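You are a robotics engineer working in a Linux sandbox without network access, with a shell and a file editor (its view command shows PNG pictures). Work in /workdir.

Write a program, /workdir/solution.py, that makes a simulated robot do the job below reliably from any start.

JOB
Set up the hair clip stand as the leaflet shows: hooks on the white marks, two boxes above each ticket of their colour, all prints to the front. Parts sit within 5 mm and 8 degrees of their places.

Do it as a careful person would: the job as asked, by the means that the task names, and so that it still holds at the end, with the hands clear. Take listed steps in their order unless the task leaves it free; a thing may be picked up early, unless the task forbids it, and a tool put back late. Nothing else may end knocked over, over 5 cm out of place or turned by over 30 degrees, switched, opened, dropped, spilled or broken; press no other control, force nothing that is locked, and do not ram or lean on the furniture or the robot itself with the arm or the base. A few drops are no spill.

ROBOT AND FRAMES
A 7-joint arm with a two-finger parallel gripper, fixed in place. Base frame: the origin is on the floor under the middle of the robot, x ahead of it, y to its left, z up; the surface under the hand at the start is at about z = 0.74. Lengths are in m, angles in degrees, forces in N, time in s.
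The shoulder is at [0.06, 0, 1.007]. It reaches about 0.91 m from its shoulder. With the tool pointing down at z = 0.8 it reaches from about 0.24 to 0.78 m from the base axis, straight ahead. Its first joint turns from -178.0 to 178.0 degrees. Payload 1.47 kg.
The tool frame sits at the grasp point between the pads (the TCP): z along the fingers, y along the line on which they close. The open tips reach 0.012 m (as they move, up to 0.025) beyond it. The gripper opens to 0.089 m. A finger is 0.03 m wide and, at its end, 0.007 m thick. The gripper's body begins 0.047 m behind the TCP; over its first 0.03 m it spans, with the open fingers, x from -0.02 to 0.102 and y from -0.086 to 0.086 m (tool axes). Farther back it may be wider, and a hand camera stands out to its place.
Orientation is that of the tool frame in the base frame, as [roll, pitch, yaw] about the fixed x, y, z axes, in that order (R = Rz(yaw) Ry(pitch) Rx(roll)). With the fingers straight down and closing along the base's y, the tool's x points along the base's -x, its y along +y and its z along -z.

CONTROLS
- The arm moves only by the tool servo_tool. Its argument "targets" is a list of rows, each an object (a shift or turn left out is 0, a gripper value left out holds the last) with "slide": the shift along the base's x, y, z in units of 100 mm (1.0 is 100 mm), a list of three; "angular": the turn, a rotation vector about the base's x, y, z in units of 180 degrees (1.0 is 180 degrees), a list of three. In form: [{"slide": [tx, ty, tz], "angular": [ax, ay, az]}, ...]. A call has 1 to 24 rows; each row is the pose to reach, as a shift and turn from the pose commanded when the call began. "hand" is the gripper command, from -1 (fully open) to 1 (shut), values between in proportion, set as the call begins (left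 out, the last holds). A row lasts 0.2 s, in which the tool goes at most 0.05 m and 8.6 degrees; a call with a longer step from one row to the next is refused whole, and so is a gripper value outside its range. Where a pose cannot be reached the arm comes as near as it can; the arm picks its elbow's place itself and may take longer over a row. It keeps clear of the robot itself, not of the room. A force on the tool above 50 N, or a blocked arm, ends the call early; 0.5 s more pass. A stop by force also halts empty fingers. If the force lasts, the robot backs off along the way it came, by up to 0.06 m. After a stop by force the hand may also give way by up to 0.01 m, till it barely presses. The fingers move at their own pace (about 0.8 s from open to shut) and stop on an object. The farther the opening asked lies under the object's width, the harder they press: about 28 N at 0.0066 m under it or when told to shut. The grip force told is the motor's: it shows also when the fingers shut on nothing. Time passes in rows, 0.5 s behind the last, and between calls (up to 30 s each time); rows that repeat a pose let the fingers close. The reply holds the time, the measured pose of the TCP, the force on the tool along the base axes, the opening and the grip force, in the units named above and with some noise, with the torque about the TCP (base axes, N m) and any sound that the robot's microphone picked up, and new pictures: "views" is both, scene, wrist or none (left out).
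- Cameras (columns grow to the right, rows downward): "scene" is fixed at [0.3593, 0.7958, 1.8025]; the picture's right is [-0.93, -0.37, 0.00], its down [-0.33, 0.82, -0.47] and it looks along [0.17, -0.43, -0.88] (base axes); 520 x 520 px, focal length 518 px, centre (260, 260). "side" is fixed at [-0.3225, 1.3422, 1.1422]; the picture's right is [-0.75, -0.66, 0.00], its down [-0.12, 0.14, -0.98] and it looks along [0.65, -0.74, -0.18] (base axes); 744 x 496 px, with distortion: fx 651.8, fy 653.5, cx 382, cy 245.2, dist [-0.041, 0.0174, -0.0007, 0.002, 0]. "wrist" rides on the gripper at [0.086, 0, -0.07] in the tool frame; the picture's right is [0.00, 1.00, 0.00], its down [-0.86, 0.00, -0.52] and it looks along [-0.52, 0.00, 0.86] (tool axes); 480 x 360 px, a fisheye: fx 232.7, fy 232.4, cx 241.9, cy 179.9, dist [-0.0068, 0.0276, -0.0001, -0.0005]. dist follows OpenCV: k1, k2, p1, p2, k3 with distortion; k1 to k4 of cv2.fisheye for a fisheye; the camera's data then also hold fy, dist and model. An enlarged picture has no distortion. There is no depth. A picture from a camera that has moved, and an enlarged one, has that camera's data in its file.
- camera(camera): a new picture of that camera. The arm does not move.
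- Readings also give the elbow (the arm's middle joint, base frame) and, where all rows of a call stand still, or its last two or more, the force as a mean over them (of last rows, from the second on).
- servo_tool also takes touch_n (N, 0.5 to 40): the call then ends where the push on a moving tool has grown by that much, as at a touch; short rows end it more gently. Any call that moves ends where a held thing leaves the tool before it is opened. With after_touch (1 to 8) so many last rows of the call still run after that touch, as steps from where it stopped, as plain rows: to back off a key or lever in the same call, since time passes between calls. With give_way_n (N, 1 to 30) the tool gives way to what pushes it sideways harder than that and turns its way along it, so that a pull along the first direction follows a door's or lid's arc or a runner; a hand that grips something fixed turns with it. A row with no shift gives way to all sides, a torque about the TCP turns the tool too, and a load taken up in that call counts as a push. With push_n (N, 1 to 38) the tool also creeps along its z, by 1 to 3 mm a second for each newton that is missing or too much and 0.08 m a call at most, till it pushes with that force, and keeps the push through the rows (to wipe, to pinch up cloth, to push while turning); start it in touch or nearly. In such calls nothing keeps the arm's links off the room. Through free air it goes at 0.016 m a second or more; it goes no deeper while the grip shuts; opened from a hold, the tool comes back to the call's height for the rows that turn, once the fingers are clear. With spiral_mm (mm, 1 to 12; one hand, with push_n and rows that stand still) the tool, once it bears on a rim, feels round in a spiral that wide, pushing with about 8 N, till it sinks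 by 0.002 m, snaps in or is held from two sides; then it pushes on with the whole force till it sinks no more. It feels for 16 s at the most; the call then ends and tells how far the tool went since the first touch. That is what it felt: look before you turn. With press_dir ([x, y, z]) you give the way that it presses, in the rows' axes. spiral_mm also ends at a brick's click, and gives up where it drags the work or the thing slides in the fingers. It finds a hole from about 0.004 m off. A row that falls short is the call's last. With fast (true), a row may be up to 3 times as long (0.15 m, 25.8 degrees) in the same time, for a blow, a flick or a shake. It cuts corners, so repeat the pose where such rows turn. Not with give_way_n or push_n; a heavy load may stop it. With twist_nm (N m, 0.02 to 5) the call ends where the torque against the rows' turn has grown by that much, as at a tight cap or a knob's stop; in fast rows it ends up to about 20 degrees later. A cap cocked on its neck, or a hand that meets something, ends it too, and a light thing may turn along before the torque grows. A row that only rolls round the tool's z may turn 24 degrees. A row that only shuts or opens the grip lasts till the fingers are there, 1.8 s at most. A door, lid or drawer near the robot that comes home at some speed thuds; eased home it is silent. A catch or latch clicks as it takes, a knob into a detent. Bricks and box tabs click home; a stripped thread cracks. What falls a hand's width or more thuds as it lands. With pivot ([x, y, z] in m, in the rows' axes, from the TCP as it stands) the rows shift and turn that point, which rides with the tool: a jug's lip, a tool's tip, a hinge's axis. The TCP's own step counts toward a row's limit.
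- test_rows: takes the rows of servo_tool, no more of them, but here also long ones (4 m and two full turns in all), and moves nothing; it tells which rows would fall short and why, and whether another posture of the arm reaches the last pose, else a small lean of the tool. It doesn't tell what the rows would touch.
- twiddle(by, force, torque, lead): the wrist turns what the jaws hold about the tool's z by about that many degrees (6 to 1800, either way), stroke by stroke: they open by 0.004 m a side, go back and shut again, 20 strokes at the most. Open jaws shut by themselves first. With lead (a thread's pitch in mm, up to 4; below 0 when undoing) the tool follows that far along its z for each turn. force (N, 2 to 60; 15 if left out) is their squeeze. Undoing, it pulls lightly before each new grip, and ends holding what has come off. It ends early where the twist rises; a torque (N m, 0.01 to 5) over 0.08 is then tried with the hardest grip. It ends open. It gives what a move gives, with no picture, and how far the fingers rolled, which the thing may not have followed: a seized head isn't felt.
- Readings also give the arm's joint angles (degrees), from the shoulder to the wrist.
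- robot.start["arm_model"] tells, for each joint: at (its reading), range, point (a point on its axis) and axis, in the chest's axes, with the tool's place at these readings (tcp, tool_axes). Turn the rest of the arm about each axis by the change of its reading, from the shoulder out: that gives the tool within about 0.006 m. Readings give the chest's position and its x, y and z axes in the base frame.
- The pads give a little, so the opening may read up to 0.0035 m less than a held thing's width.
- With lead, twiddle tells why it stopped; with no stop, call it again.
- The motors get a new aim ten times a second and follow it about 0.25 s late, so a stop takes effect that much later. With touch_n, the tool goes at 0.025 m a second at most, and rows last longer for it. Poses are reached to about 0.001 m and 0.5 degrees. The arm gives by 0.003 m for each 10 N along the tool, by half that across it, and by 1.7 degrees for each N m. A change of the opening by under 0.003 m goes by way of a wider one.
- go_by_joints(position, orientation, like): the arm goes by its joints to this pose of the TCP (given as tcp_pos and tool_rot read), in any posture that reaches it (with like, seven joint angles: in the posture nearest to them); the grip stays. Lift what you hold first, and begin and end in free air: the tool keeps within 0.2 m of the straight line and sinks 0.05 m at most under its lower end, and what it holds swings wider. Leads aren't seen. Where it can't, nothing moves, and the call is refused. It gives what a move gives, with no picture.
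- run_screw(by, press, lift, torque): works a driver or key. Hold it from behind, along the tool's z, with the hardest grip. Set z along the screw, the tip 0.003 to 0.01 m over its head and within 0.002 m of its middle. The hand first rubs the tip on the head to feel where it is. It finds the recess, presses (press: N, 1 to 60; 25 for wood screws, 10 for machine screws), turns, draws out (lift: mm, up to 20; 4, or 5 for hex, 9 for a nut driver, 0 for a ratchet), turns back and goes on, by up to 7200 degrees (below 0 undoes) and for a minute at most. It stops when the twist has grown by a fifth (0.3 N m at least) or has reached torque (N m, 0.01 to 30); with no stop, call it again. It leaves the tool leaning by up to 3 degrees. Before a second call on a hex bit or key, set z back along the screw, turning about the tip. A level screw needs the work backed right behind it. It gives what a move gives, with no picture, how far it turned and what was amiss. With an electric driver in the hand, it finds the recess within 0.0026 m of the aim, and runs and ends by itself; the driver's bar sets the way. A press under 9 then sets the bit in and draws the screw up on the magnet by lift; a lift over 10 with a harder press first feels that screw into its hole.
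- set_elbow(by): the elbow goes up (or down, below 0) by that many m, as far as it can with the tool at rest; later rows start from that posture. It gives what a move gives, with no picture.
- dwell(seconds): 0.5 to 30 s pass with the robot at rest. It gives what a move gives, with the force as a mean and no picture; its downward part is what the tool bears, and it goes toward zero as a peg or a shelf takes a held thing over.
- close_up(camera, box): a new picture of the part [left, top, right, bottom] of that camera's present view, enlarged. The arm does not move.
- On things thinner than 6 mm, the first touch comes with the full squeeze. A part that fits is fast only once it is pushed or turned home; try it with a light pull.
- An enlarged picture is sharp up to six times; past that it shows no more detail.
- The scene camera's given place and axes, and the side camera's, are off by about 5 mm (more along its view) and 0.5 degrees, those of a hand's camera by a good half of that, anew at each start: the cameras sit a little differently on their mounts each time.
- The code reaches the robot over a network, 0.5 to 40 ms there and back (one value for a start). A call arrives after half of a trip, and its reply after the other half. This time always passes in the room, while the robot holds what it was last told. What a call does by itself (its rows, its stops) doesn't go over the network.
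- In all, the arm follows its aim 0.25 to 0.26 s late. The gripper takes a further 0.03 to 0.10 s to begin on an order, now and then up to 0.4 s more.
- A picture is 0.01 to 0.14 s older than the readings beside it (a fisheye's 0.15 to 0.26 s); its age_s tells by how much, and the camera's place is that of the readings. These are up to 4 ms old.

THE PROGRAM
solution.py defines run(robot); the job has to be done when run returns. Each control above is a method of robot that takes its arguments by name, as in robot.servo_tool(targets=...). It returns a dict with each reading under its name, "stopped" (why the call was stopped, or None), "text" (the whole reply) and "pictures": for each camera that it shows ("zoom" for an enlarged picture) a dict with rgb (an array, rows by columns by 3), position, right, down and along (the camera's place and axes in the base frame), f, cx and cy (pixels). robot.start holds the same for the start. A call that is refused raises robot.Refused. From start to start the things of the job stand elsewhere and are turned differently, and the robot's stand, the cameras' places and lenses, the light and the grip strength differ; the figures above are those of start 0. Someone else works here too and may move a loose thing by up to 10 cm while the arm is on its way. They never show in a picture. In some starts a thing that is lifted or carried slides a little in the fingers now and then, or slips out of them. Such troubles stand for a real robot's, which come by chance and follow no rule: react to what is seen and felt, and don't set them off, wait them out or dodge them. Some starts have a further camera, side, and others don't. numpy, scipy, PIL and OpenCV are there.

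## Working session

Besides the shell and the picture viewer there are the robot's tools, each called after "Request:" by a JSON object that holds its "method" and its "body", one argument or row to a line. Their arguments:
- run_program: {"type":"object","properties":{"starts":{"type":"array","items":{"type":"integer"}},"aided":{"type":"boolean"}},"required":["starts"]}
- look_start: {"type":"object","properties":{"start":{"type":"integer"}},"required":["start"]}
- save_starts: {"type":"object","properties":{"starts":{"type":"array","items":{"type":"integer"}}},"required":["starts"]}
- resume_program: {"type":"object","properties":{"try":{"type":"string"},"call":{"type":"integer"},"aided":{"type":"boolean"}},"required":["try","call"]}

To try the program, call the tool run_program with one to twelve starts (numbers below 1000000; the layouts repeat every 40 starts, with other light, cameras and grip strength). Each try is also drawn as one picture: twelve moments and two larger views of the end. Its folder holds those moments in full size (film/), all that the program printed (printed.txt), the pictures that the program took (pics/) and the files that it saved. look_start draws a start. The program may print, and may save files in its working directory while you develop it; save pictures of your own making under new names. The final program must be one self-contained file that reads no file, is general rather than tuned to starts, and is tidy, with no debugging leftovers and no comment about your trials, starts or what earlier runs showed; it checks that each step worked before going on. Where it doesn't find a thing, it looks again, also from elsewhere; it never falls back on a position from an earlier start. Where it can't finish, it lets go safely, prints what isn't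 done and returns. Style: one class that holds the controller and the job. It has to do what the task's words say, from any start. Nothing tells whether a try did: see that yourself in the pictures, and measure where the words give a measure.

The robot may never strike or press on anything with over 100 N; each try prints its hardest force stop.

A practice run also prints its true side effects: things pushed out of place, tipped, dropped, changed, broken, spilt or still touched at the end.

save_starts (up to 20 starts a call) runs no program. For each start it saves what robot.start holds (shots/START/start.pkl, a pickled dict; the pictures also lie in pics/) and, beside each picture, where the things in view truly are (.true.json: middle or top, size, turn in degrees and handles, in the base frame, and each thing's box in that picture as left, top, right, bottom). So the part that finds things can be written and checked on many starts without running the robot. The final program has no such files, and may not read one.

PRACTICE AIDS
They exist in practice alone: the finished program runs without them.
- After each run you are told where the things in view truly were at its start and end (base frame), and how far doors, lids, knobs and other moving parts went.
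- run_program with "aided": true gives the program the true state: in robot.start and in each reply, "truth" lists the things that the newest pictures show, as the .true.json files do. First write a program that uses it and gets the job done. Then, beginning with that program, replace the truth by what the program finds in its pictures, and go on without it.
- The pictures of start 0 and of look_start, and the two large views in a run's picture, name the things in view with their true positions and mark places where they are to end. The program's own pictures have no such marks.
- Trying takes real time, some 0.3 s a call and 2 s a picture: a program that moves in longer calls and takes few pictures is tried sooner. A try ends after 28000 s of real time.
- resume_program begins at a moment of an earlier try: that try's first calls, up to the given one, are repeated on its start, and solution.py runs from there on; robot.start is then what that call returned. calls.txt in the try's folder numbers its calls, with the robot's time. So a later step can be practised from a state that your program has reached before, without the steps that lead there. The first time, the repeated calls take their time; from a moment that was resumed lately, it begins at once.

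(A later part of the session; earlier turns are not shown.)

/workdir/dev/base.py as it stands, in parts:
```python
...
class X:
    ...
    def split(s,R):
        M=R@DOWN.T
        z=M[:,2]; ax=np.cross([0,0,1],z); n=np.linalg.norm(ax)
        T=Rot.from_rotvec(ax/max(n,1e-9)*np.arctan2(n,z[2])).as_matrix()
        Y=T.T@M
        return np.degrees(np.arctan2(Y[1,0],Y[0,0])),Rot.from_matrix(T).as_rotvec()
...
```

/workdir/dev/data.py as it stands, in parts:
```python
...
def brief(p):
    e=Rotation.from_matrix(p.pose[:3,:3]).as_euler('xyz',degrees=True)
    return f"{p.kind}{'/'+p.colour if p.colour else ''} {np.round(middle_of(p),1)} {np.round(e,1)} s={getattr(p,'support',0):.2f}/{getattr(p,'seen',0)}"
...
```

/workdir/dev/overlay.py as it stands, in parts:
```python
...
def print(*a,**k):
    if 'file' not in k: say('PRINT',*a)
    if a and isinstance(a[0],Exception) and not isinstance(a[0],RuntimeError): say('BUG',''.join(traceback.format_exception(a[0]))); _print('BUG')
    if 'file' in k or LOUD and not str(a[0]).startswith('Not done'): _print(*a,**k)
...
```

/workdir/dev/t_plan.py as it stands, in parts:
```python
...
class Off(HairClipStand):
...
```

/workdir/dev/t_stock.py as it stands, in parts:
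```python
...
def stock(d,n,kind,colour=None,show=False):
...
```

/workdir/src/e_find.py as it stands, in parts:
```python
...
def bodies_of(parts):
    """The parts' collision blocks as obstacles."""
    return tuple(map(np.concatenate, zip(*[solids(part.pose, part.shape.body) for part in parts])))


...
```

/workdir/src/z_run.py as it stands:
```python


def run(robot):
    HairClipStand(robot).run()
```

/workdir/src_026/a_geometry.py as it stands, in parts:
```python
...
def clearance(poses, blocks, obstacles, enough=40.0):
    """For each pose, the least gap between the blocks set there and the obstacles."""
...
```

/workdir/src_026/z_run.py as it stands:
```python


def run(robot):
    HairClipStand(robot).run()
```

View /workdir/v/a.png

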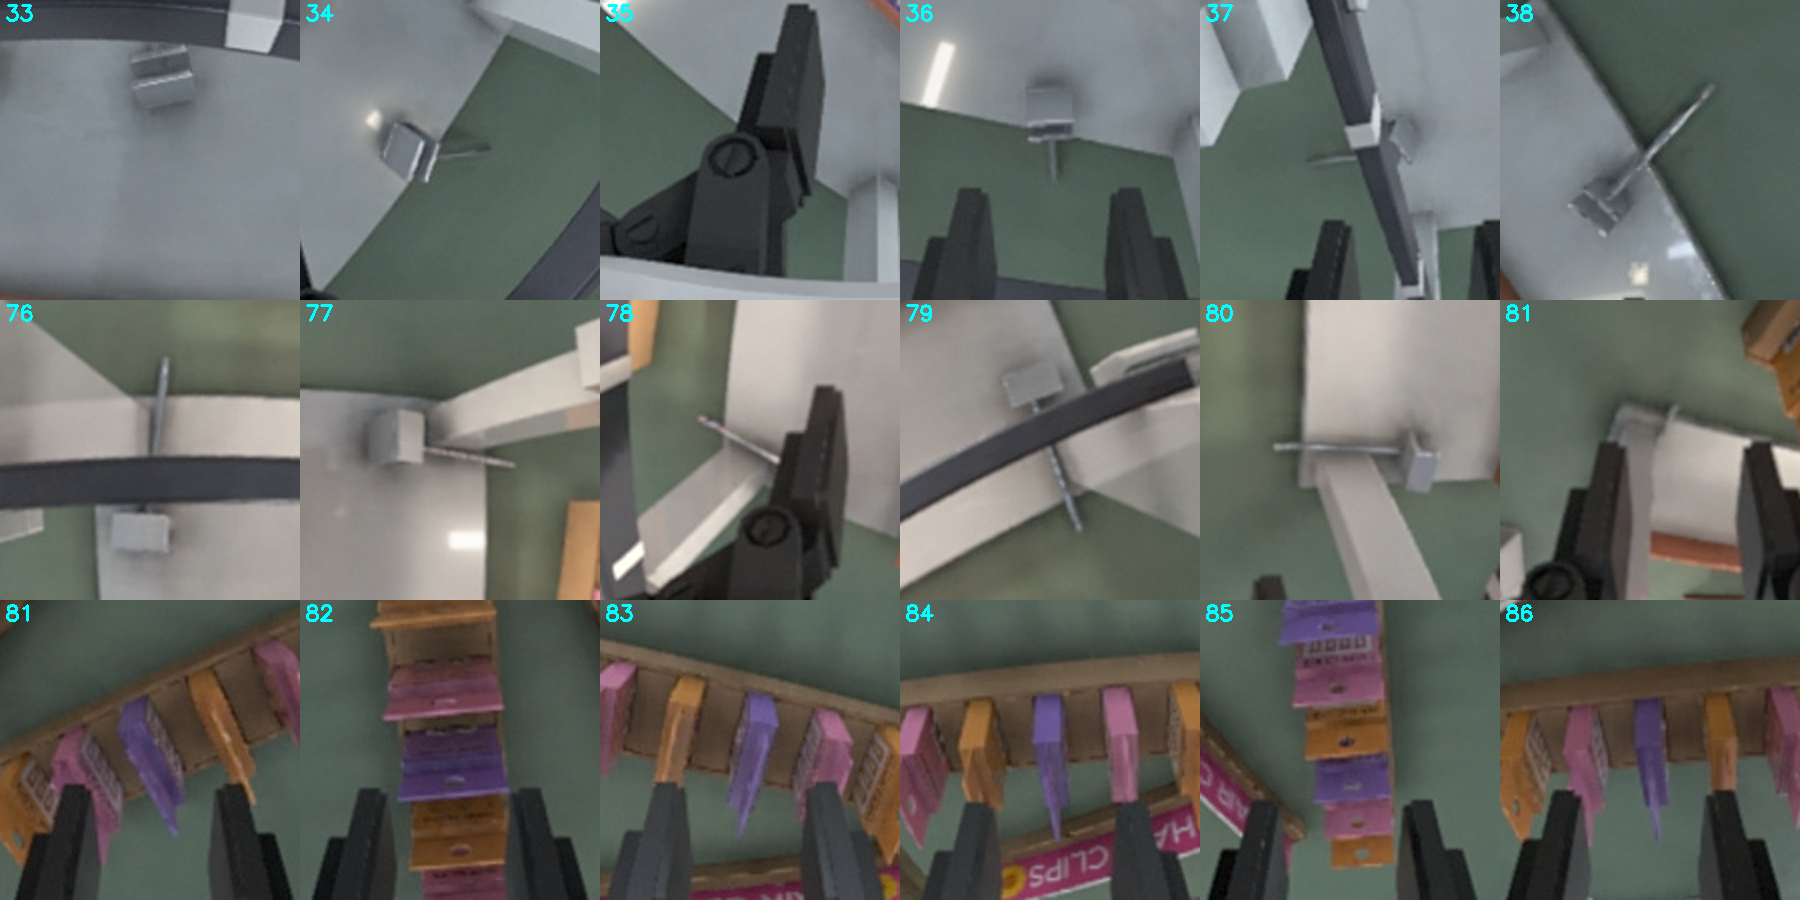

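```bash
cd /workdir; export OMP_NUM_THREADS=1 OPENBLAS_NUM_THREADS=1; cat > /tmp/p.py <<'EOF'
exec(open('/workdir/dev/t_stock.py').read().split("if __name__")[0])
_f=Off.find_fallen
def ff(s,views,kind,colour,centre,g):
    print('guesses',[brief(p) for p in g]); r=_f(s,views,kind,colour,centre,g)
    for p in g: print('  after',brief(p),[(o.kind,round(clearance([p.pose],p.shape.body,bodies_of([o]),12)[0],1)) for o in s.parts if clearance([p.pose],p.shape.body,bodies_of([o]),12)[0]<12])
    return r
Off.find_fallen=ff
J,V=stock('029_start0',81,'box','purple')
EOF
python3 /tmp/p.py
```

```text
guesses ['box/purple [ 505.2 -105.7  795.2] [  0.2   0.3 -97.4] s=0.70/349']
  after box/purple [ 505.2 -105.7  795.3] [  0.3   0.2 -97.4] s=0.71/349 [('hook', np.float64(-18.1)), ('carton', np.float64(-28.3))]
guesses ['box/purple [ 498.5 -109.3  825.2] [171.  -12.2  76.3] s=0.52/267', 'box/purple [ 505.  -105.7  795.2] [  0.    0.3 -97.8] s=0.72/855']
  after box/purple [ 499.5 -107.8  826. ] [170.3  -9.9  78.3] s=0.42/637 [('hook', np.float64(-2.1)), ('carton', np.float64(-0.9))]
  after box/purple [ 505.  -105.7  795.2] [  0.    0.3 -97.8] s=0.72/855 [('hook', np.float64(-18.0)), ('carton', np.float64(-28.3))]
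029_start0 81 11s 7 missing {'purple': 1}
    box/pink [416.8 -93.7 794.4] [  0.    0.  -97.7] s=0.67/848  
    box/pink [ 547.9 -111.5  794.4] [-0.  -0.  81.8] s=0.71/640  
    box/purple [373.4 -87.5 794.4] [  0.   -0.  -97.8] s=0.70/994  
    box/orange [460.7 -99.8 794.4] [  0.    0.  -98.1] s=0.73/695  
    box/orange [ 591.9 -117.6  794.4] [  0.   0. -98.] s=0.73/705  
    truth []
```

```bash
cd /workdir; ls; wc -l src/*.py; cat build.sh; ls runs | tail -20
```

```text
__pycache__
build.sh
dev
layouts.py
pics
runs
shots
solution.py
src
src_015
src_019
src_026
start0
v
   208 src/a_geometry.py
   118 src/b_shapes.py
    43 src/c_vision.py
   121 src/d_fit.py
   115 src/e_fallen.py
   225 src/e_find.py
   211 src/f_grips.py
   969 src/g_job.py
     4 src/z_run.py
  2014 total
#!/bin/bash
cd /workdir
if [ "$1" = final ]; then cat src/[a-y]_*.py src/z_run.py > solution.py
else cat src/[a-y]_*.py dev/overlay.py $1 > solution.py
 sed -i "s/^def say(\*a): .*/OUT=open('trace.txt','w')\ndef say(*a): print(f'[{Dev.now:.0f}]',*a,file=OUT,flush=True)/" solution.py
fi
python3 -c "import time;t=time.time();exec(open('solution.py').read());print('load',round(time.time()-t,1))"; rm -rf ov trace.txt
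025_start18
025_start21
025_start27
025_start28
025_start37
026_start16
026_start19
026_start22
026_start29
026_start32
026_start36
027_start32
028_start2
028_start20
028_start24
028_start7
029_start0
029_start17
029_start23
029_start30
```

```bash
cd /workdir; cat src/g_job.py | sed -n 1,520p
```

```text
# ---------------------------------------------------------------- the controller and the job

class HairClipStand:
    """Drives the arm, keeps track of the parts on the table, and does the leaflet's steps.

    A step that goes wrong raises an error, and is tried again from a new look.
    """

    def __init__(self, robot):
        self.robot, self.arm = robot, read_arm(robot.start)
        self.note(robot.start)
        self.aim = self.tool
        self.camera_on_tool = invert(self.tool) @ read_view(robot.start['pictures']['wrist']).given
        self.mount_error = np.eye(4)
        self.table_rgb = self.table = self.bare = self.free_radius = self.stand = None
        self.step = self.in_work = self.held = self.held_width = self.hold = None
        self.parts, self.steps, self.touched_stand = [], [], False

    # ------------------------------------------------------------ moving

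    def note(self, reply):
        self.tool = shift(*np.multiply(reply['tcp_pos'], 1000)) @ turn('xyz', reply['tool_rot'])
        self.joints, self.opening = np.array(reply['joint angles']), reply['opening'] * 1000
        return reply

    def moved(self, reply):
        """Takes in a move's readings and makes sure that a held part is still there."""
        self.note(reply)
        if self.held:
            self.held.came_from, self.held.pose = self.held.pose, self.tool @ invert(self.hold)
            if self.opening < 0.5 * self.held_width:
                self.aim, lost, self.held = self.tool, self.held, None
                raise RuntimeError(f'the {lost.kind} slipped out of the fingers')
        return reply['stopped']

    def jump(self, pose, joints, splits=3):
        """Goes to a pose in free air by the joints, which also ends closest to it; if refused, in shorter moves."""
        try:
            reply = self.robot.go_by_joints(
                position=list(pose[:3, 3] / 1000), like=list(joints),
                orientation=list(Rotation.from_matrix(pose[:3, :3]).as_euler('xyz', degrees=True)))
        except self.robot.Refused as refusal:
            if not splits:
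                raise RuntimeError(f'a move was refused: {refusal}') from refusal
            halfway = (self.joints + joints) / 2
            self.jump(forward(self.arm, halfway[None])[0][0], halfway, splits - 1)
            return self.jump(pose, joints, splits - 1)
        self.aim = pose
        if self.moved(reply) or difference(self.tool, pose)[0] > 6:
            self.aim = self.tool
            raise RuntimeError('a move through free air was stopped')

    def slide(self, poses, touch=None, pace=15.0, **options):
        """Follows straight lines through the poses; with touch (N), tells whether a touch ended it."""
        start, path = self.aim, [self.aim]
        for pose in poses:
            distance, angle = difference(path[-1], pose)
            count, origin = max(1, int(np.ceil(max(distance / pace, angle / 5)))), path[-1]
            path += [blend(origin, pose, k / count) for k in range(1, count + 1)]
        rows = [{'slide': list((pose[:3, 3] - start[:3, 3]) / 100),
                 'angular': list(to_step(pose @ invert(start))[3:] / np.pi)} for pose in path[1:25]]
        reply = self.robot.servo_tool(targets=rows, **options, **({'touch_n': touch} if touch else {}))
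        self.aim = path[len(rows)]
        if self.moved(reply):
            passed = [blend(a, b, share) for a, b in zip(path, path[1:]) for share in np.linspace(0, 1, 30)]
            self.aim = min(passed, key=lambda pose: np.linalg.norm(pose[:3, 3] - self.tool[:3, 3]))
            if not touch:
                raise RuntimeError('the hand met something on its way')
            return True
        return self.slide(path[25:], touch, pace, **options) if len(path) > 25 else False

    def trim(self):
        """Takes out what the arm has left between its aim and its place."""
        for _ in range(2):
            miss = self.aim[:3, 3] - self.tool[:3, 3]
            if not 0.7 < np.linalg.norm(miss) < 5:
                break
            self.moved(self.robot.servo_tool(targets=[{'slide': list(0.8 * miss / 100)}] * 2))

    def line_up(self, pose):
        """Comes to a nearby pose in free air as exactly as the arm can."""
        (joints,), (strain,) = inverse(self.arm, pose[None], self.joints[None])
        if np.isinf(strain) or difference(self.tool, pose)[1] > 20:
            raise RuntimeError('the hand cannot be lined up')
        self.jump(pose, joints)
        self.trim()

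    def set_opening(self, opening):
        hand = float(np.clip(1 - opening / 44.5, -1, 1))
        self.note(self.robot.servo_tool(targets=[{}], hand=hand))

    def obstacles(self, *but):
        """The table, which the fingertips may graze, the robot's own column and every part that is not in the hand."""
        x, y, z = self.arm.shoulder
        room = solids(np.eye(4), [block(-1500, 1500, -1500, 1500, TABLE_Z - 100, TABLE_Z - 1.3),
                                  block(x - 80, x + 80, y - 80, y + 80, TABLE_Z, z + 70)])
        others = [solids(part.pose, part.shape.body) for part in self.parts if part not in (*but, self.held)]
        return tuple(map(np.concatenate, zip(room, *others)))

    def leeway(self, joints):
        """Tool poses for rows of joint angles, and the least gap of hand, load and arm at each."""
        poses, obstacles = forward(self.arm, joints)[0], self.obstacles()
        gaps = np.minimum(clearance(poses, hand_blocks(self.opening), obstacles),
                          arm_clearance(self.arm, joints, obstacles))
        if self.held:
            gaps = np.minimum(gaps, clearance(poses @ invert(self.hold), self.held.shape.body, obstacles))
        return poses, gaps

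    def margins_along(self, stops):
        """About the ratio of room left to room needed, all along a way by the joints through these postures."""
        weights = np.array([1, 1, 1, 1, 0.4, 0.4, 0.25]) / 1.2
        joints = np.concatenate([np.linspace(a, b, int(np.abs((b - a) * weights).max()) + 2)
                                 for a, b in zip(stops, stops[1:])])
        poses, gaps = self.leeway(joints)
        needed = np.full(len(gaps), 35.0)
        for end in (0, -1):
            away = np.linalg.norm(poses[:, :3, 3] - poses[end, :3, 3], axis=1)
            needed = np.minimum(needed, 0.7 * gaps[end] + 0.15 * away)
        return 1 + (gaps - needed) / np.maximum(needed, 3)

    def raised(self, joints, height):
        """A posture with the tool lifted to a height, and drawn in as far as the reach asks."""
        pose = forward(self.arm, joints[None])[0][0]
        inward = unit((self.arm.shoulder - pose[:3, 3]) * [1, 1, 0])
        options = np.array([shift(*inward * pull + [0, 0, max(0, height - pose[2, 3])]) @ pose
                            for pull in (0, 25, 50, 100, 150, 200, 250)])
        found, strain = inverse(self.arm, options, np.tile(joints, (len(options), 1)))
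        usable = np.isfinite(strain) & (np.abs(found - joints).max(1) < 90)
        return found[usable.argmax()] if usable.any() else joints

    def clearest(self, ways):
        """The first of the ways that has room enough, else the one that has the most, with its margin."""
        best = None, -np.inf
        for way in ways:
            best = max(best, (way, self.margins_along(way).min()), key=lambda choice: choice[1])
            if best[1] >= 1:
                break
        return best

    def lead_out(self, joints):
        """A posture near this one, back along the tool or to a side, from which the way up is free."""
        pose = forward(self.arm, joints[None])[0][0]
        offsets = [-distance * pose[:3, 2] for distance in (60, 120, 180)]
        offsets += [apply(turn('z', heading), [distance, 0, 10]) for distance in (60, 130) for heading in range(0, 360, 45)]
        poses = np.array([shift(*offset) @ pose for offset in offsets])
        found, strain = inverse(self.arm, poses, np.tile(joints, (len(poses), 1)))
        stops = [joints, *found[np.isfinite(strain)]]
        return self.clearest([joints, stop, self.raised(stop, TABLE_Z + 380)] for stop in stops)[0][1]

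    def ways_between(self, start, end):
        """Ways from one posture to another, from the straight one to ever higher ones."""
        yield [start, end]
        for height in TABLE_Z + np.array([160, 220, 280, 340, 400, 460]):
            up, over = self.raised(start, height), self.raised(end, height)
            yield from ([start, up, end], [start, over, end], [start, up, over, end])

    def bent(self, way):
        """The way with twice the stops, moved about at random wherever that leaves it more room."""
        way, random, least = np.array(way), np.random.default_rng(0), np.inf
        trial = way = np.insert(way, range(1, len(way)), (way[1:] + way[:-1]) / 2, axis=0)
        low, high = np.maximum(self.arm.limits[:, 0] + 8, [-180] * 3 + [30] + [-180] * 3), self.arm.limits[:, 1] - 8
        for _ in range(400):
            margins = self.margins_along(trial)
            cost = (np.maximum(0, 1 - margins) ** 2).sum() + len(margins) / 200
            if cost < least:
                way, least = trial, cost
                if margins.min() > 0.7:
                    break
            trial, (first, last) = way.copy(), np.sort(random.integers(1, len(way) - 1, 2))
            change = random.normal(size=7) * random.choice([0, 0, 2, 5, 15], 7)
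            trial[first:last + 1] = np.clip(trial[first:last + 1] + change, low, high)
        return way

    def way_to(self, joints):
        """A way to a posture and its margin: a plain one, else one that leads out from under things, or a bent one."""
        ways = list(self.ways_between(self.joints, joints))
        way, margin = self.clearest(ways)
        if margin < 1:
            inner = self.ways_between(self.lead_out(self.joints), self.lead_out(joints))
            ways += [[self.joints, *stops, joints] for stops in inner]
            way, margin = self.clearest([way, *ways[len(ways) // 2:]])
        for plain in (way, ways[-1]):
            if margin < 0.5:
                way, margin = self.clearest([way, self.bent(plain)])
        return way, margin

    def lift_clear(self):
        """Rises gently from between things, as long as that brings nothing nearer."""
        for _ in range(4):
            poses = np.array([shift(z=z) @ self.aim for z in (0, 10, 20)])
            _, gaps = self.leeway(inverse(self.arm, poses, np.tile(self.joints, (3, 1)))[0])
            if gaps[0] > 8 or gaps.min() < gaps[0] - 1 or self.slide(poses[-1:], touch=4):
                break

    def travel(self, pose, joints):
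        """Goes to a pose by the lowest way that keeps clear of everything known."""
        self.lift_clear()
        way, margin = self.way_to(joints)
        if margin < 0.3:
            raise RuntimeError('there is no clear way')
        stops = []
        for a, b in zip(way, way[1:]):
            stops += list(np.linspace(a, b, int(np.ceil(np.abs(b - a)[:6].max() / 75 - 0.01)) + 1)[1:])
        for stop in stops[:-1]:
            self.jump(forward(self.arm, stop[None])[0][0], stop)
        self.jump(pose, joints)

    # ------------------------------------------------------------ looking

    def wrist_view(self, picture):
        view = read_view(picture)
        view.camera, view.tool, view.opening = view.given @ self.mount_error, self.tool, self.opening
        return view

    def look(self):
        """A picture from the hand, once the arm has come to rest."""
        reply = self.robot.servo_tool(targets=[{}], views='wrist')
        self.moved(reply)
        return self.wrist_view(reply['pictures']['wrist'])

    def zoom(self, view, points, margin=12.0):
        """An enlarged picture of the points in the view just taken."""
        pixels, size = project(view, points), np.array(view.rgb.shape[1::-1])
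        half = np.clip(np.ptp(pixels, axis=0).max() / 2 + margin, 40, 120)
        centre = np.clip((pixels.min(0) + pixels.max(0)) / 2, half, size - half)
        reply = self.robot.close_up(camera='wrist', box=[float(edge) for edge in np.r_[centre - half, centre + half]])
        return self.wrist_view(reply['pictures']['zoom'])

    def look_at(self, target, heading, tilt, distance):
        """Looks at a point from as nearly as it can the given way: heading and tilt of the line of sight."""
        options = list(itertools.product((0, -25, 25, -50, 50, 180), (0, -12, -24, 10), range(0, 360, 45), (1, 1.25)))
        sights = np.array([turn('z', heading + swing) @ turn('y', -tilt - nod) @ DOWN for swing, nod, _, _ in options])
        poses = np.array([shift(*target) @ sight @ turn('z', 90 + roll) @ shift(z=-distance * scale)
                          for sight, (_, _, roll, scale) in zip(sights, options)]) @ invert(self.camera_on_tool)
        lean = np.degrees(np.arccos(np.clip(-poses[:, 2, 2], -1, 1)))
        costs = (np.degrees(np.arccos(np.clip(sights[:, :3, 2] @ sights[0, :3, 2], -1, 1))) / 6 + lean / 25
                 + [4 * (scale - 1) for *_, scale in options])
        wrists = poses[:, :3, 3] - 150 * poses[:, :3, 2]
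        indoors = on_table(wrists, self.table, 70) | (np.linalg.norm((wrists - self.arm.shoulder)[:, :2], axis=1) < 500)
        poses, costs = poses[indoors & (lean < 65)], costs[indoors & (lean < 65)]
        joints, strain = postures(self.arm, poses)
        costs += strain + np.abs(joints - self.joints).max(1) / 150
        costs[self.leeway(joints)[1] < 25] = np.inf
        if not np.isfinite(costs).any():
            raise RuntimeError('there is no place to look from')
        self.travel(poses[costs.argmin()], joints[costs.argmin()])
        return self.look()

    def heading_of(self, point):
        return np.degrees(np.arctan2(*(point - self.arm.shoulder)[1::-1]))

    def read_colours(self, views, covered=()):
        for view in views:
            if not hasattr(view, 'colours'):
                view.colours = colour_maps(view.rgb, self.table_rgb)
            view.open = open_pixels(view, covered)

    def others(self, part):
        return [other for other in self.parts if other is not part]

    def of_kind(self, *kinds):
        return [part for part in self.parts if part.kind in kinds]

    def loose(self, kind, colour):
        return [part for part in self.of_kind(kind) if part.colour == colour and not part.mounted]

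    def look_closely(self, part):
        """A picture of a part from where the hand is, and an enlarged one."""
        view = self.look()
        return [view, self.zoom(view, apply(part.pose, part.shape.points))]

    def look_around(self, target, distance, tilt=22, swings=(70, 180, -70)):
        """Pictures of a place from several sides."""
        return [self.look_at(target, self.heading_of(target) + swing, tilt, distance) for swing in swings]

    def refit(self, part, views, slack, least=0.55, **options):
        """Fits a part to the views, and tells whether it is about where it was taken to be."""
        before = part.pose
        fit_edges([part], views, slack, self.others(part), **options)
        if part.support < least:
            part.pose = before
        elif part is self.stand:
            pose, part.pose = part.pose, before
            self.shift_stand(pose)
        return part.support >= least

    def turn_to_print(self, part, views):
        """Turns a part's model round if the views show its print on the other side; tells if it did."""
        wrong = print_evidence(views, part, self.parts) < -0.06
        if wrong:
            part.pose = part.pose @ turn('z', 180)
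        return wrong

    # ------------------------------------------------------------ finding the parts

    def find(self, views, kind, colour=None, wanted=1, centre=None, radius=None):
        """The best few places of a kind of part, over the whole table or, from close views, about a centre."""
        close = centre is not None and kind in HOLDERS
        if centre is None:
            centre, radius = (self.table.min(0) + self.table.max(0)) / 2, np.ptp(self.table, axis=0).max() / 2
        taken = [part for part in self.parts if HOLDERS.get(kind) != part.kind and HOLDERS.get(part.kind) != kind
                 and not part.mounted and part is not self.held]

        def allowed(places):
            free = on_table(places, self.table, -40 if kind == 'leaflet' else -10)
            return free & (distance_to(places + [0, 0, 5], bodies_of(taken)).min(-1) > 4) if taken else free

        found = [part for rest in RESTS.get(kind, [np.eye(4)])
                 for part in candidates(views, kind, colour, rest, centre, radius, allowed, 2 + 2 * wanted)]
        for part in found:
            fit_edges([part], views, LOOSE if close else STANDING, self.parts if close else self.of_kind('stand'))
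        best = []
        for part in sorted(found, key=lambda part: -part.score - part.support):
            least_support, least_merit = SURE[kind] if close else (0, 0.9)
            sure = part.support > least_support and part.score + part.support > least_merit
            if sure and all(apart(part, other) for other in best + self.of_kind(kind)):
                best.append(part)
        for part in best[:wanted]:
            if kind in ('box', 'sign', 'leaflet') and part.pose[:2, 1] @ (part.pose[:3, 3] - self.arm.shoulder)[:2] < 0:
                part.pose = part.pose @ turn('z', 180)
        return best[:wanted]

    def find_fallen(self, views, kind, colour, centre, guesses):
        """The likeliest places of missing parts that rest any way up on the things known, or stick in their holder."""
        grounds, firm = self.obstacles(), self.obstacles(*self.of_kind(HOLDERS[kind]))
        found = tumbled(views, kind, colour, centre, self.table, grounds, firm)
        found += [part for part in guesses if part.colour == colour]
        for part in found:
            part.astray = True
            fit_edges([part], views, TUMBLED, self.parts)
        best = []
        for part in sorted(found, key=lambda part: -part.support - 0.15 * part.score):
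            if part.support > 0.45 and resting([part.pose], part.shape, grounds, firm, 6.5)[0]:
                best += [part] * all(apart(part, other) for other in best + self.of_kind(kind))
        return best[:self.missing(kind)[colour]]

    def sweep(self, radius, height):
        """Pictures of the whole table from an arc high above it."""
        scene = read_view(self.robot.start['pictures']['scene'])
        green = table_pixels(scene.rgb)
        self.table_rgb = np.median(scene.rgb[green], axis=0)
        rays = np.c_[(np.argwhere(green)[::20, ::-1] - scene.centre) / scene.focal, np.ones(green.sum())[::20]]
        rays = rays @ scene.camera[:3, :3].T
        points = scene.camera[:3, 3] + rays * (TABLE_Z - scene.camera[2, 3]) / rays[:, 2:]
        right, left = np.percentile([self.heading_of(point) for point in points], [2, 98])
        views = []
        for heading in np.linspace(left - 10, right + 10, 5):
            pose = (shift(*self.arm.shoulder[:2]) @ turn('z', heading) @ shift(radius, 0, TABLE_Z + height)
                    @ turn('y', -35) @ turn('z', 180) @ DOWN)
            self.travel(pose, postures(self.arm, [pose])[0][0])
            views.append(self.look())
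        self.table_rgb = np.median(np.concatenate([view.rgb[table_pixels(view.rgb)] for view in views]), axis=0)
        return views

    def survey(self, radius, height):
        """Finds the things on the table, measures the stand, and lists the steps by its tickets."""
        views = self.sweep(radius, height)
        self.parts = []
        self.read_colours(views)
        self.bare, self.free_radius = bare_table(views)
        self.table = cv2.convexHull(self.bare[:, :2].astype(np.float32))[:, 0]
        for kind in ('stand', 'leaflet'):
            self.parts += self.find(views, kind)
            self.read_colours(views, self.parts)
        if not self.of_kind('stand'):
            raise RuntimeError('the stand was not found')
        self.stand, = self.of_kind('stand')
        self.study_stand(views)
        tickets = self.read_tickets()
        for kind in ('carton', 'hook holder', 'sign'):
            self.parts += self.find(views, kind)
        for sign in self.of_kind('sign'):
            self.parts += self.find(views, 'sign holder', centre=middle_of(sign), radius=130)
        for kind in ('bar holder', 'bar'):
            self.parts += self.find(views, kind)
        for kind in ('box', 'sign', 'hook'):
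            for part in self.of_kind(HOLDERS[kind]) or self.of_kind(kind):
                self.take_stock(middle_of(part), kind)
        self.steps = list_steps(tickets, self.remote_marks())

    def remote_marks(self):
        """The marks at which the tip of a hook is all but out of the arm's reach."""
        tips = apply(self.stand.pose @ BAR_SEAT, ROD[-1] + np.outer(MARKS, [1, 0, 0]))
        return np.compress(np.linalg.norm((tips - self.arm.shoulder)[:, :2], axis=1) > 685, MARKS)

    def find_standing(self, views, kind, place, known):
        """Finds the missing parts of a kind that stand upright, even half hidden where they were, and their holder.

        It keeps back and returns those that have turned up elsewhere and may yet lie another way up.
        """
        self.read_colours(views, self.of_kind('stand', 'leaflet'))
        if not self.of_kind(HOLDERS[kind]):
            self.parts += (self.find(views, HOLDERS[kind], centre=place, radius=200)
                           or [part for part in known if part.kind == HOLDERS[kind]])
        known = [part for part in known if part.kind == kind]
        for colour in self.missing(kind):
            self.parts += self.find(views, kind, colour, self.missing(kind)[colour], place, 200)
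        if not self.step:
            return []
        doubtful = [part for part in self.loose(kind, self.step.colour)
                    if all(apart(part, other, 8) for other in known) and part.support < 0.82]
        for part in known:
            if self.missing(kind)[part.colour] and all(apart(part, other) for other in self.of_kind(kind)):
                self.parts += [part] * bool(self.refit(part, views, LOOSE, 0.48))
        self.parts = [part for part in self.parts if part not in doubtful]
        return doubtful

    def take_stock(self, place, kind):
        """Looks closely round a place, and there finds anew the loose parts of a kind, and their holder.

        If any are missing, it looks again from lower down, also for parts that have fallen over.
        """
        target, distance = np.r_[place[:2], TABLE_Z + 25], VIEWING[kind] if self.step else min(VIEWING[kind], 310)
        views = self.look_around(target, distance)
        known, fallen = self.parts, []
        self.parts = [part for part in known if part.mounted or part.kind not in (kind, HOLDERS[kind])
                      or np.linalg.norm((middle_of(part) - place)[:2]) > 170]
        for again in (False, True):
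            guesses = fallen + self.find_standing(views, kind, place, known)
            fallen = [part for colour in self.missing(kind)
                      for part in self.find_fallen(views, kind, colour, place, guesses)]
            if again or not self.missing(kind):
                self.parts += [part for part in fallen if part.support > SURE[kind][0]]
                break
            views += self.look_around(middle_of(fallen[0]) if fallen else target, distance, 42, (-90, 0, 90, 180))
        for part in self.of_kind(kind):
            if not part.mounted:
                if kind == 'box' or (part.astray and kind != 'hook'):
                    self.settle(part, views)
                self.turn_to_print(part, views)
                # A falling sign tips over its long edge, so the way it pointed tells its top from its bottom.
                if kind == 'sign' and part.astray and self.step and part.pose[:3, 0] @ self.step.pointed < 0:
                    part.pose = part.pose @ shift(z=2 * part.shape.middle[2]) @ turn('y', 180)

    def settle(self, part, views):
        """Sets a part that seems to rest on a face level on the ground under it, where the views agree with that."""
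        before, middle, ground = part.pose, middle_of(part), TABLE_Z
        for other in self.of_kind(*FLOORS):
            if inside(apply(invert(other.pose), [np.r_[middle[:2], TABLE_Z]]), other.shape.blocks, 3).any():
                ground += FLOORS[other.kind]
        axis = np.abs(before[2, :3]).argmax()
        level = Rotation.align_vectors([[0, 0, np.sign(before[2, axis])]], [before[:3, axis]])[0]
        pose = shift(*middle[:2], ground) @ grounded(part.shape, from_step(np.r_[0, 0, 0, level.as_rotvec()]) @ before)
        if np.ptp(apply(pose, part.shape.points)[:, 2] - apply(before, part.shape.points)[:, 2]) < 14 \
                and abs(apply(pose, part.shape.middle)[2] - middle[2]) < 7:
            support, _ = edge_support(part, views, self.parts)
            part.pose = pose
            if not self.refit(part, views, LEVEL, max(0.5, support - 0.1)):
                part.pose = before

    def missing(self, kind):
        """How many parts of a kind have yet to be found, by colour."""
        return STOCK[kind] - Counter(part.colour for part in self.of_kind(kind))

    def search(self, step):
        """Looks for a step's part where it may have got lost, then at its holder, the stand and all over the table."""
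        places = step.trail + [middle_of(part) for part in self.of_kind(HOLDERS[step.kind]) + [self.stand]]
        places += [apply(shift(*self.arm.shoulder) @ turn('z', heading), [radius, 0, 0])
                   for radius, stride in ((450, 30), (700, 20)) for heading in range(-180, 180, stride)]
        places = np.array(places) * [1, 1, 0]
        for place in spread_out(places[on_table(places, self.table, -60)], 130):
            if self.missing(step.kind)[step.colour]:
                self.take_stock(place, step.kind)

    def find_stand(self):
        """Finds the stand near its last place, and takes what is on it along."""
        stand = self.stand
        views = self.look_around(apply(stand.pose, [0, 0, 70]), 420)
        self.read_colours(views, self.of_kind('leaflet'))
        known, self.parts = self.parts, self.of_kind('leaflet')
        found = self.find(views, 'stand', centre=middle_of(stand), radius=160)
        self.parts = known
        if not found:
            raise RuntimeError('the stand was not found')
        self.shift_stand(found[0].pose)

    def shift_stand(self, pose):
        change = pose @ invert(self.stand.pose)
        for part in self.parts:
            if part.mounted or part is self.stand:
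                part.pose = change @ part.pose

    def study_stand(self, far_views):
        """Measures the stand, and with it the hand camera's true place."""
        target, front = apply(self.stand.pose, [0, 0, 70]), yaw_of(self.stand.pose) + 90
        swings = sorted((0, 90, 180, 270), key=lambda swing: (self.heading_of(target) - front - swing) % 360)
        views = [self.look_at(target, front + swing, 30, 330) for swing in swings]
        error = fit_edges([self.stand], views + far_views, [10, 10, 1, 0.05, 0.05, 5],
                          mount_slack=[3, 3, 4, 0.4, 0.4, 0.4], reaches=(8, 6, 4, 3, 2, 1.5, 1, 1, 1))
        if min(edge_support(self.stand, [view], [self.stand])[0] for view in views) < 0.6:
            raise RuntimeError('the stand could not be measured')
        self.mount_error = self.mount_error @ error

    def read_tickets(self):
        """The colour of the ticket under each mark."""
        view = self.look_at(apply(self.stand.pose, [0, -72, 25]), yaw_of(self.stand.pose) + 90, 40, 230)
        self.read_colours([view])
        if not self.refit(self.stand, [view], LEVEL):
            raise RuntimeError('the stand is not where it was')

        def match(x, colour):
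            pixels = project(view, apply(self.stand.pose, patch(x - 26, x + 26, -75.3, 24, 31)))
            return sample(view.colours[colour], pixels[None]).mean()

        order = max(itertools.permutations(BOX_COLOURS), key=lambda colours: sum(map(match, MARKS, colours)))
        return dict(zip(MARKS, order))

    # ------------------------------------------------------------ planning a grasp

    def rate(self, poses, hand, obstacles):
        """For rows of tool poses close to each other, a cost by their gaps and strain, and the first postures."""
        gaps = clearance(poses.reshape(-1, 4, 4), hand, obstacles, 8).reshape(poses.shape[:2])
        costs, first = gap_costs(gaps.min(1) + (GRASP_ERROR if self.held else 0)), np.zeros((len(poses), 7))
        clear = np.isfinite(costs)
        if clear.any():
            first[clear], strain = postures(self.arm, poses[clear, 0])
            for column in range(poses.shape[1]):
                joints, more = inverse(self.arm, poses[clear, column], first[clear])
                usable = (np.abs(joints - first[clear]).max(1) < 60) & (arm_clearance(self.arm, joints, obstacles) > 5)
                strain = np.where(usable, np.maximum(strain, more), np.inf)
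```

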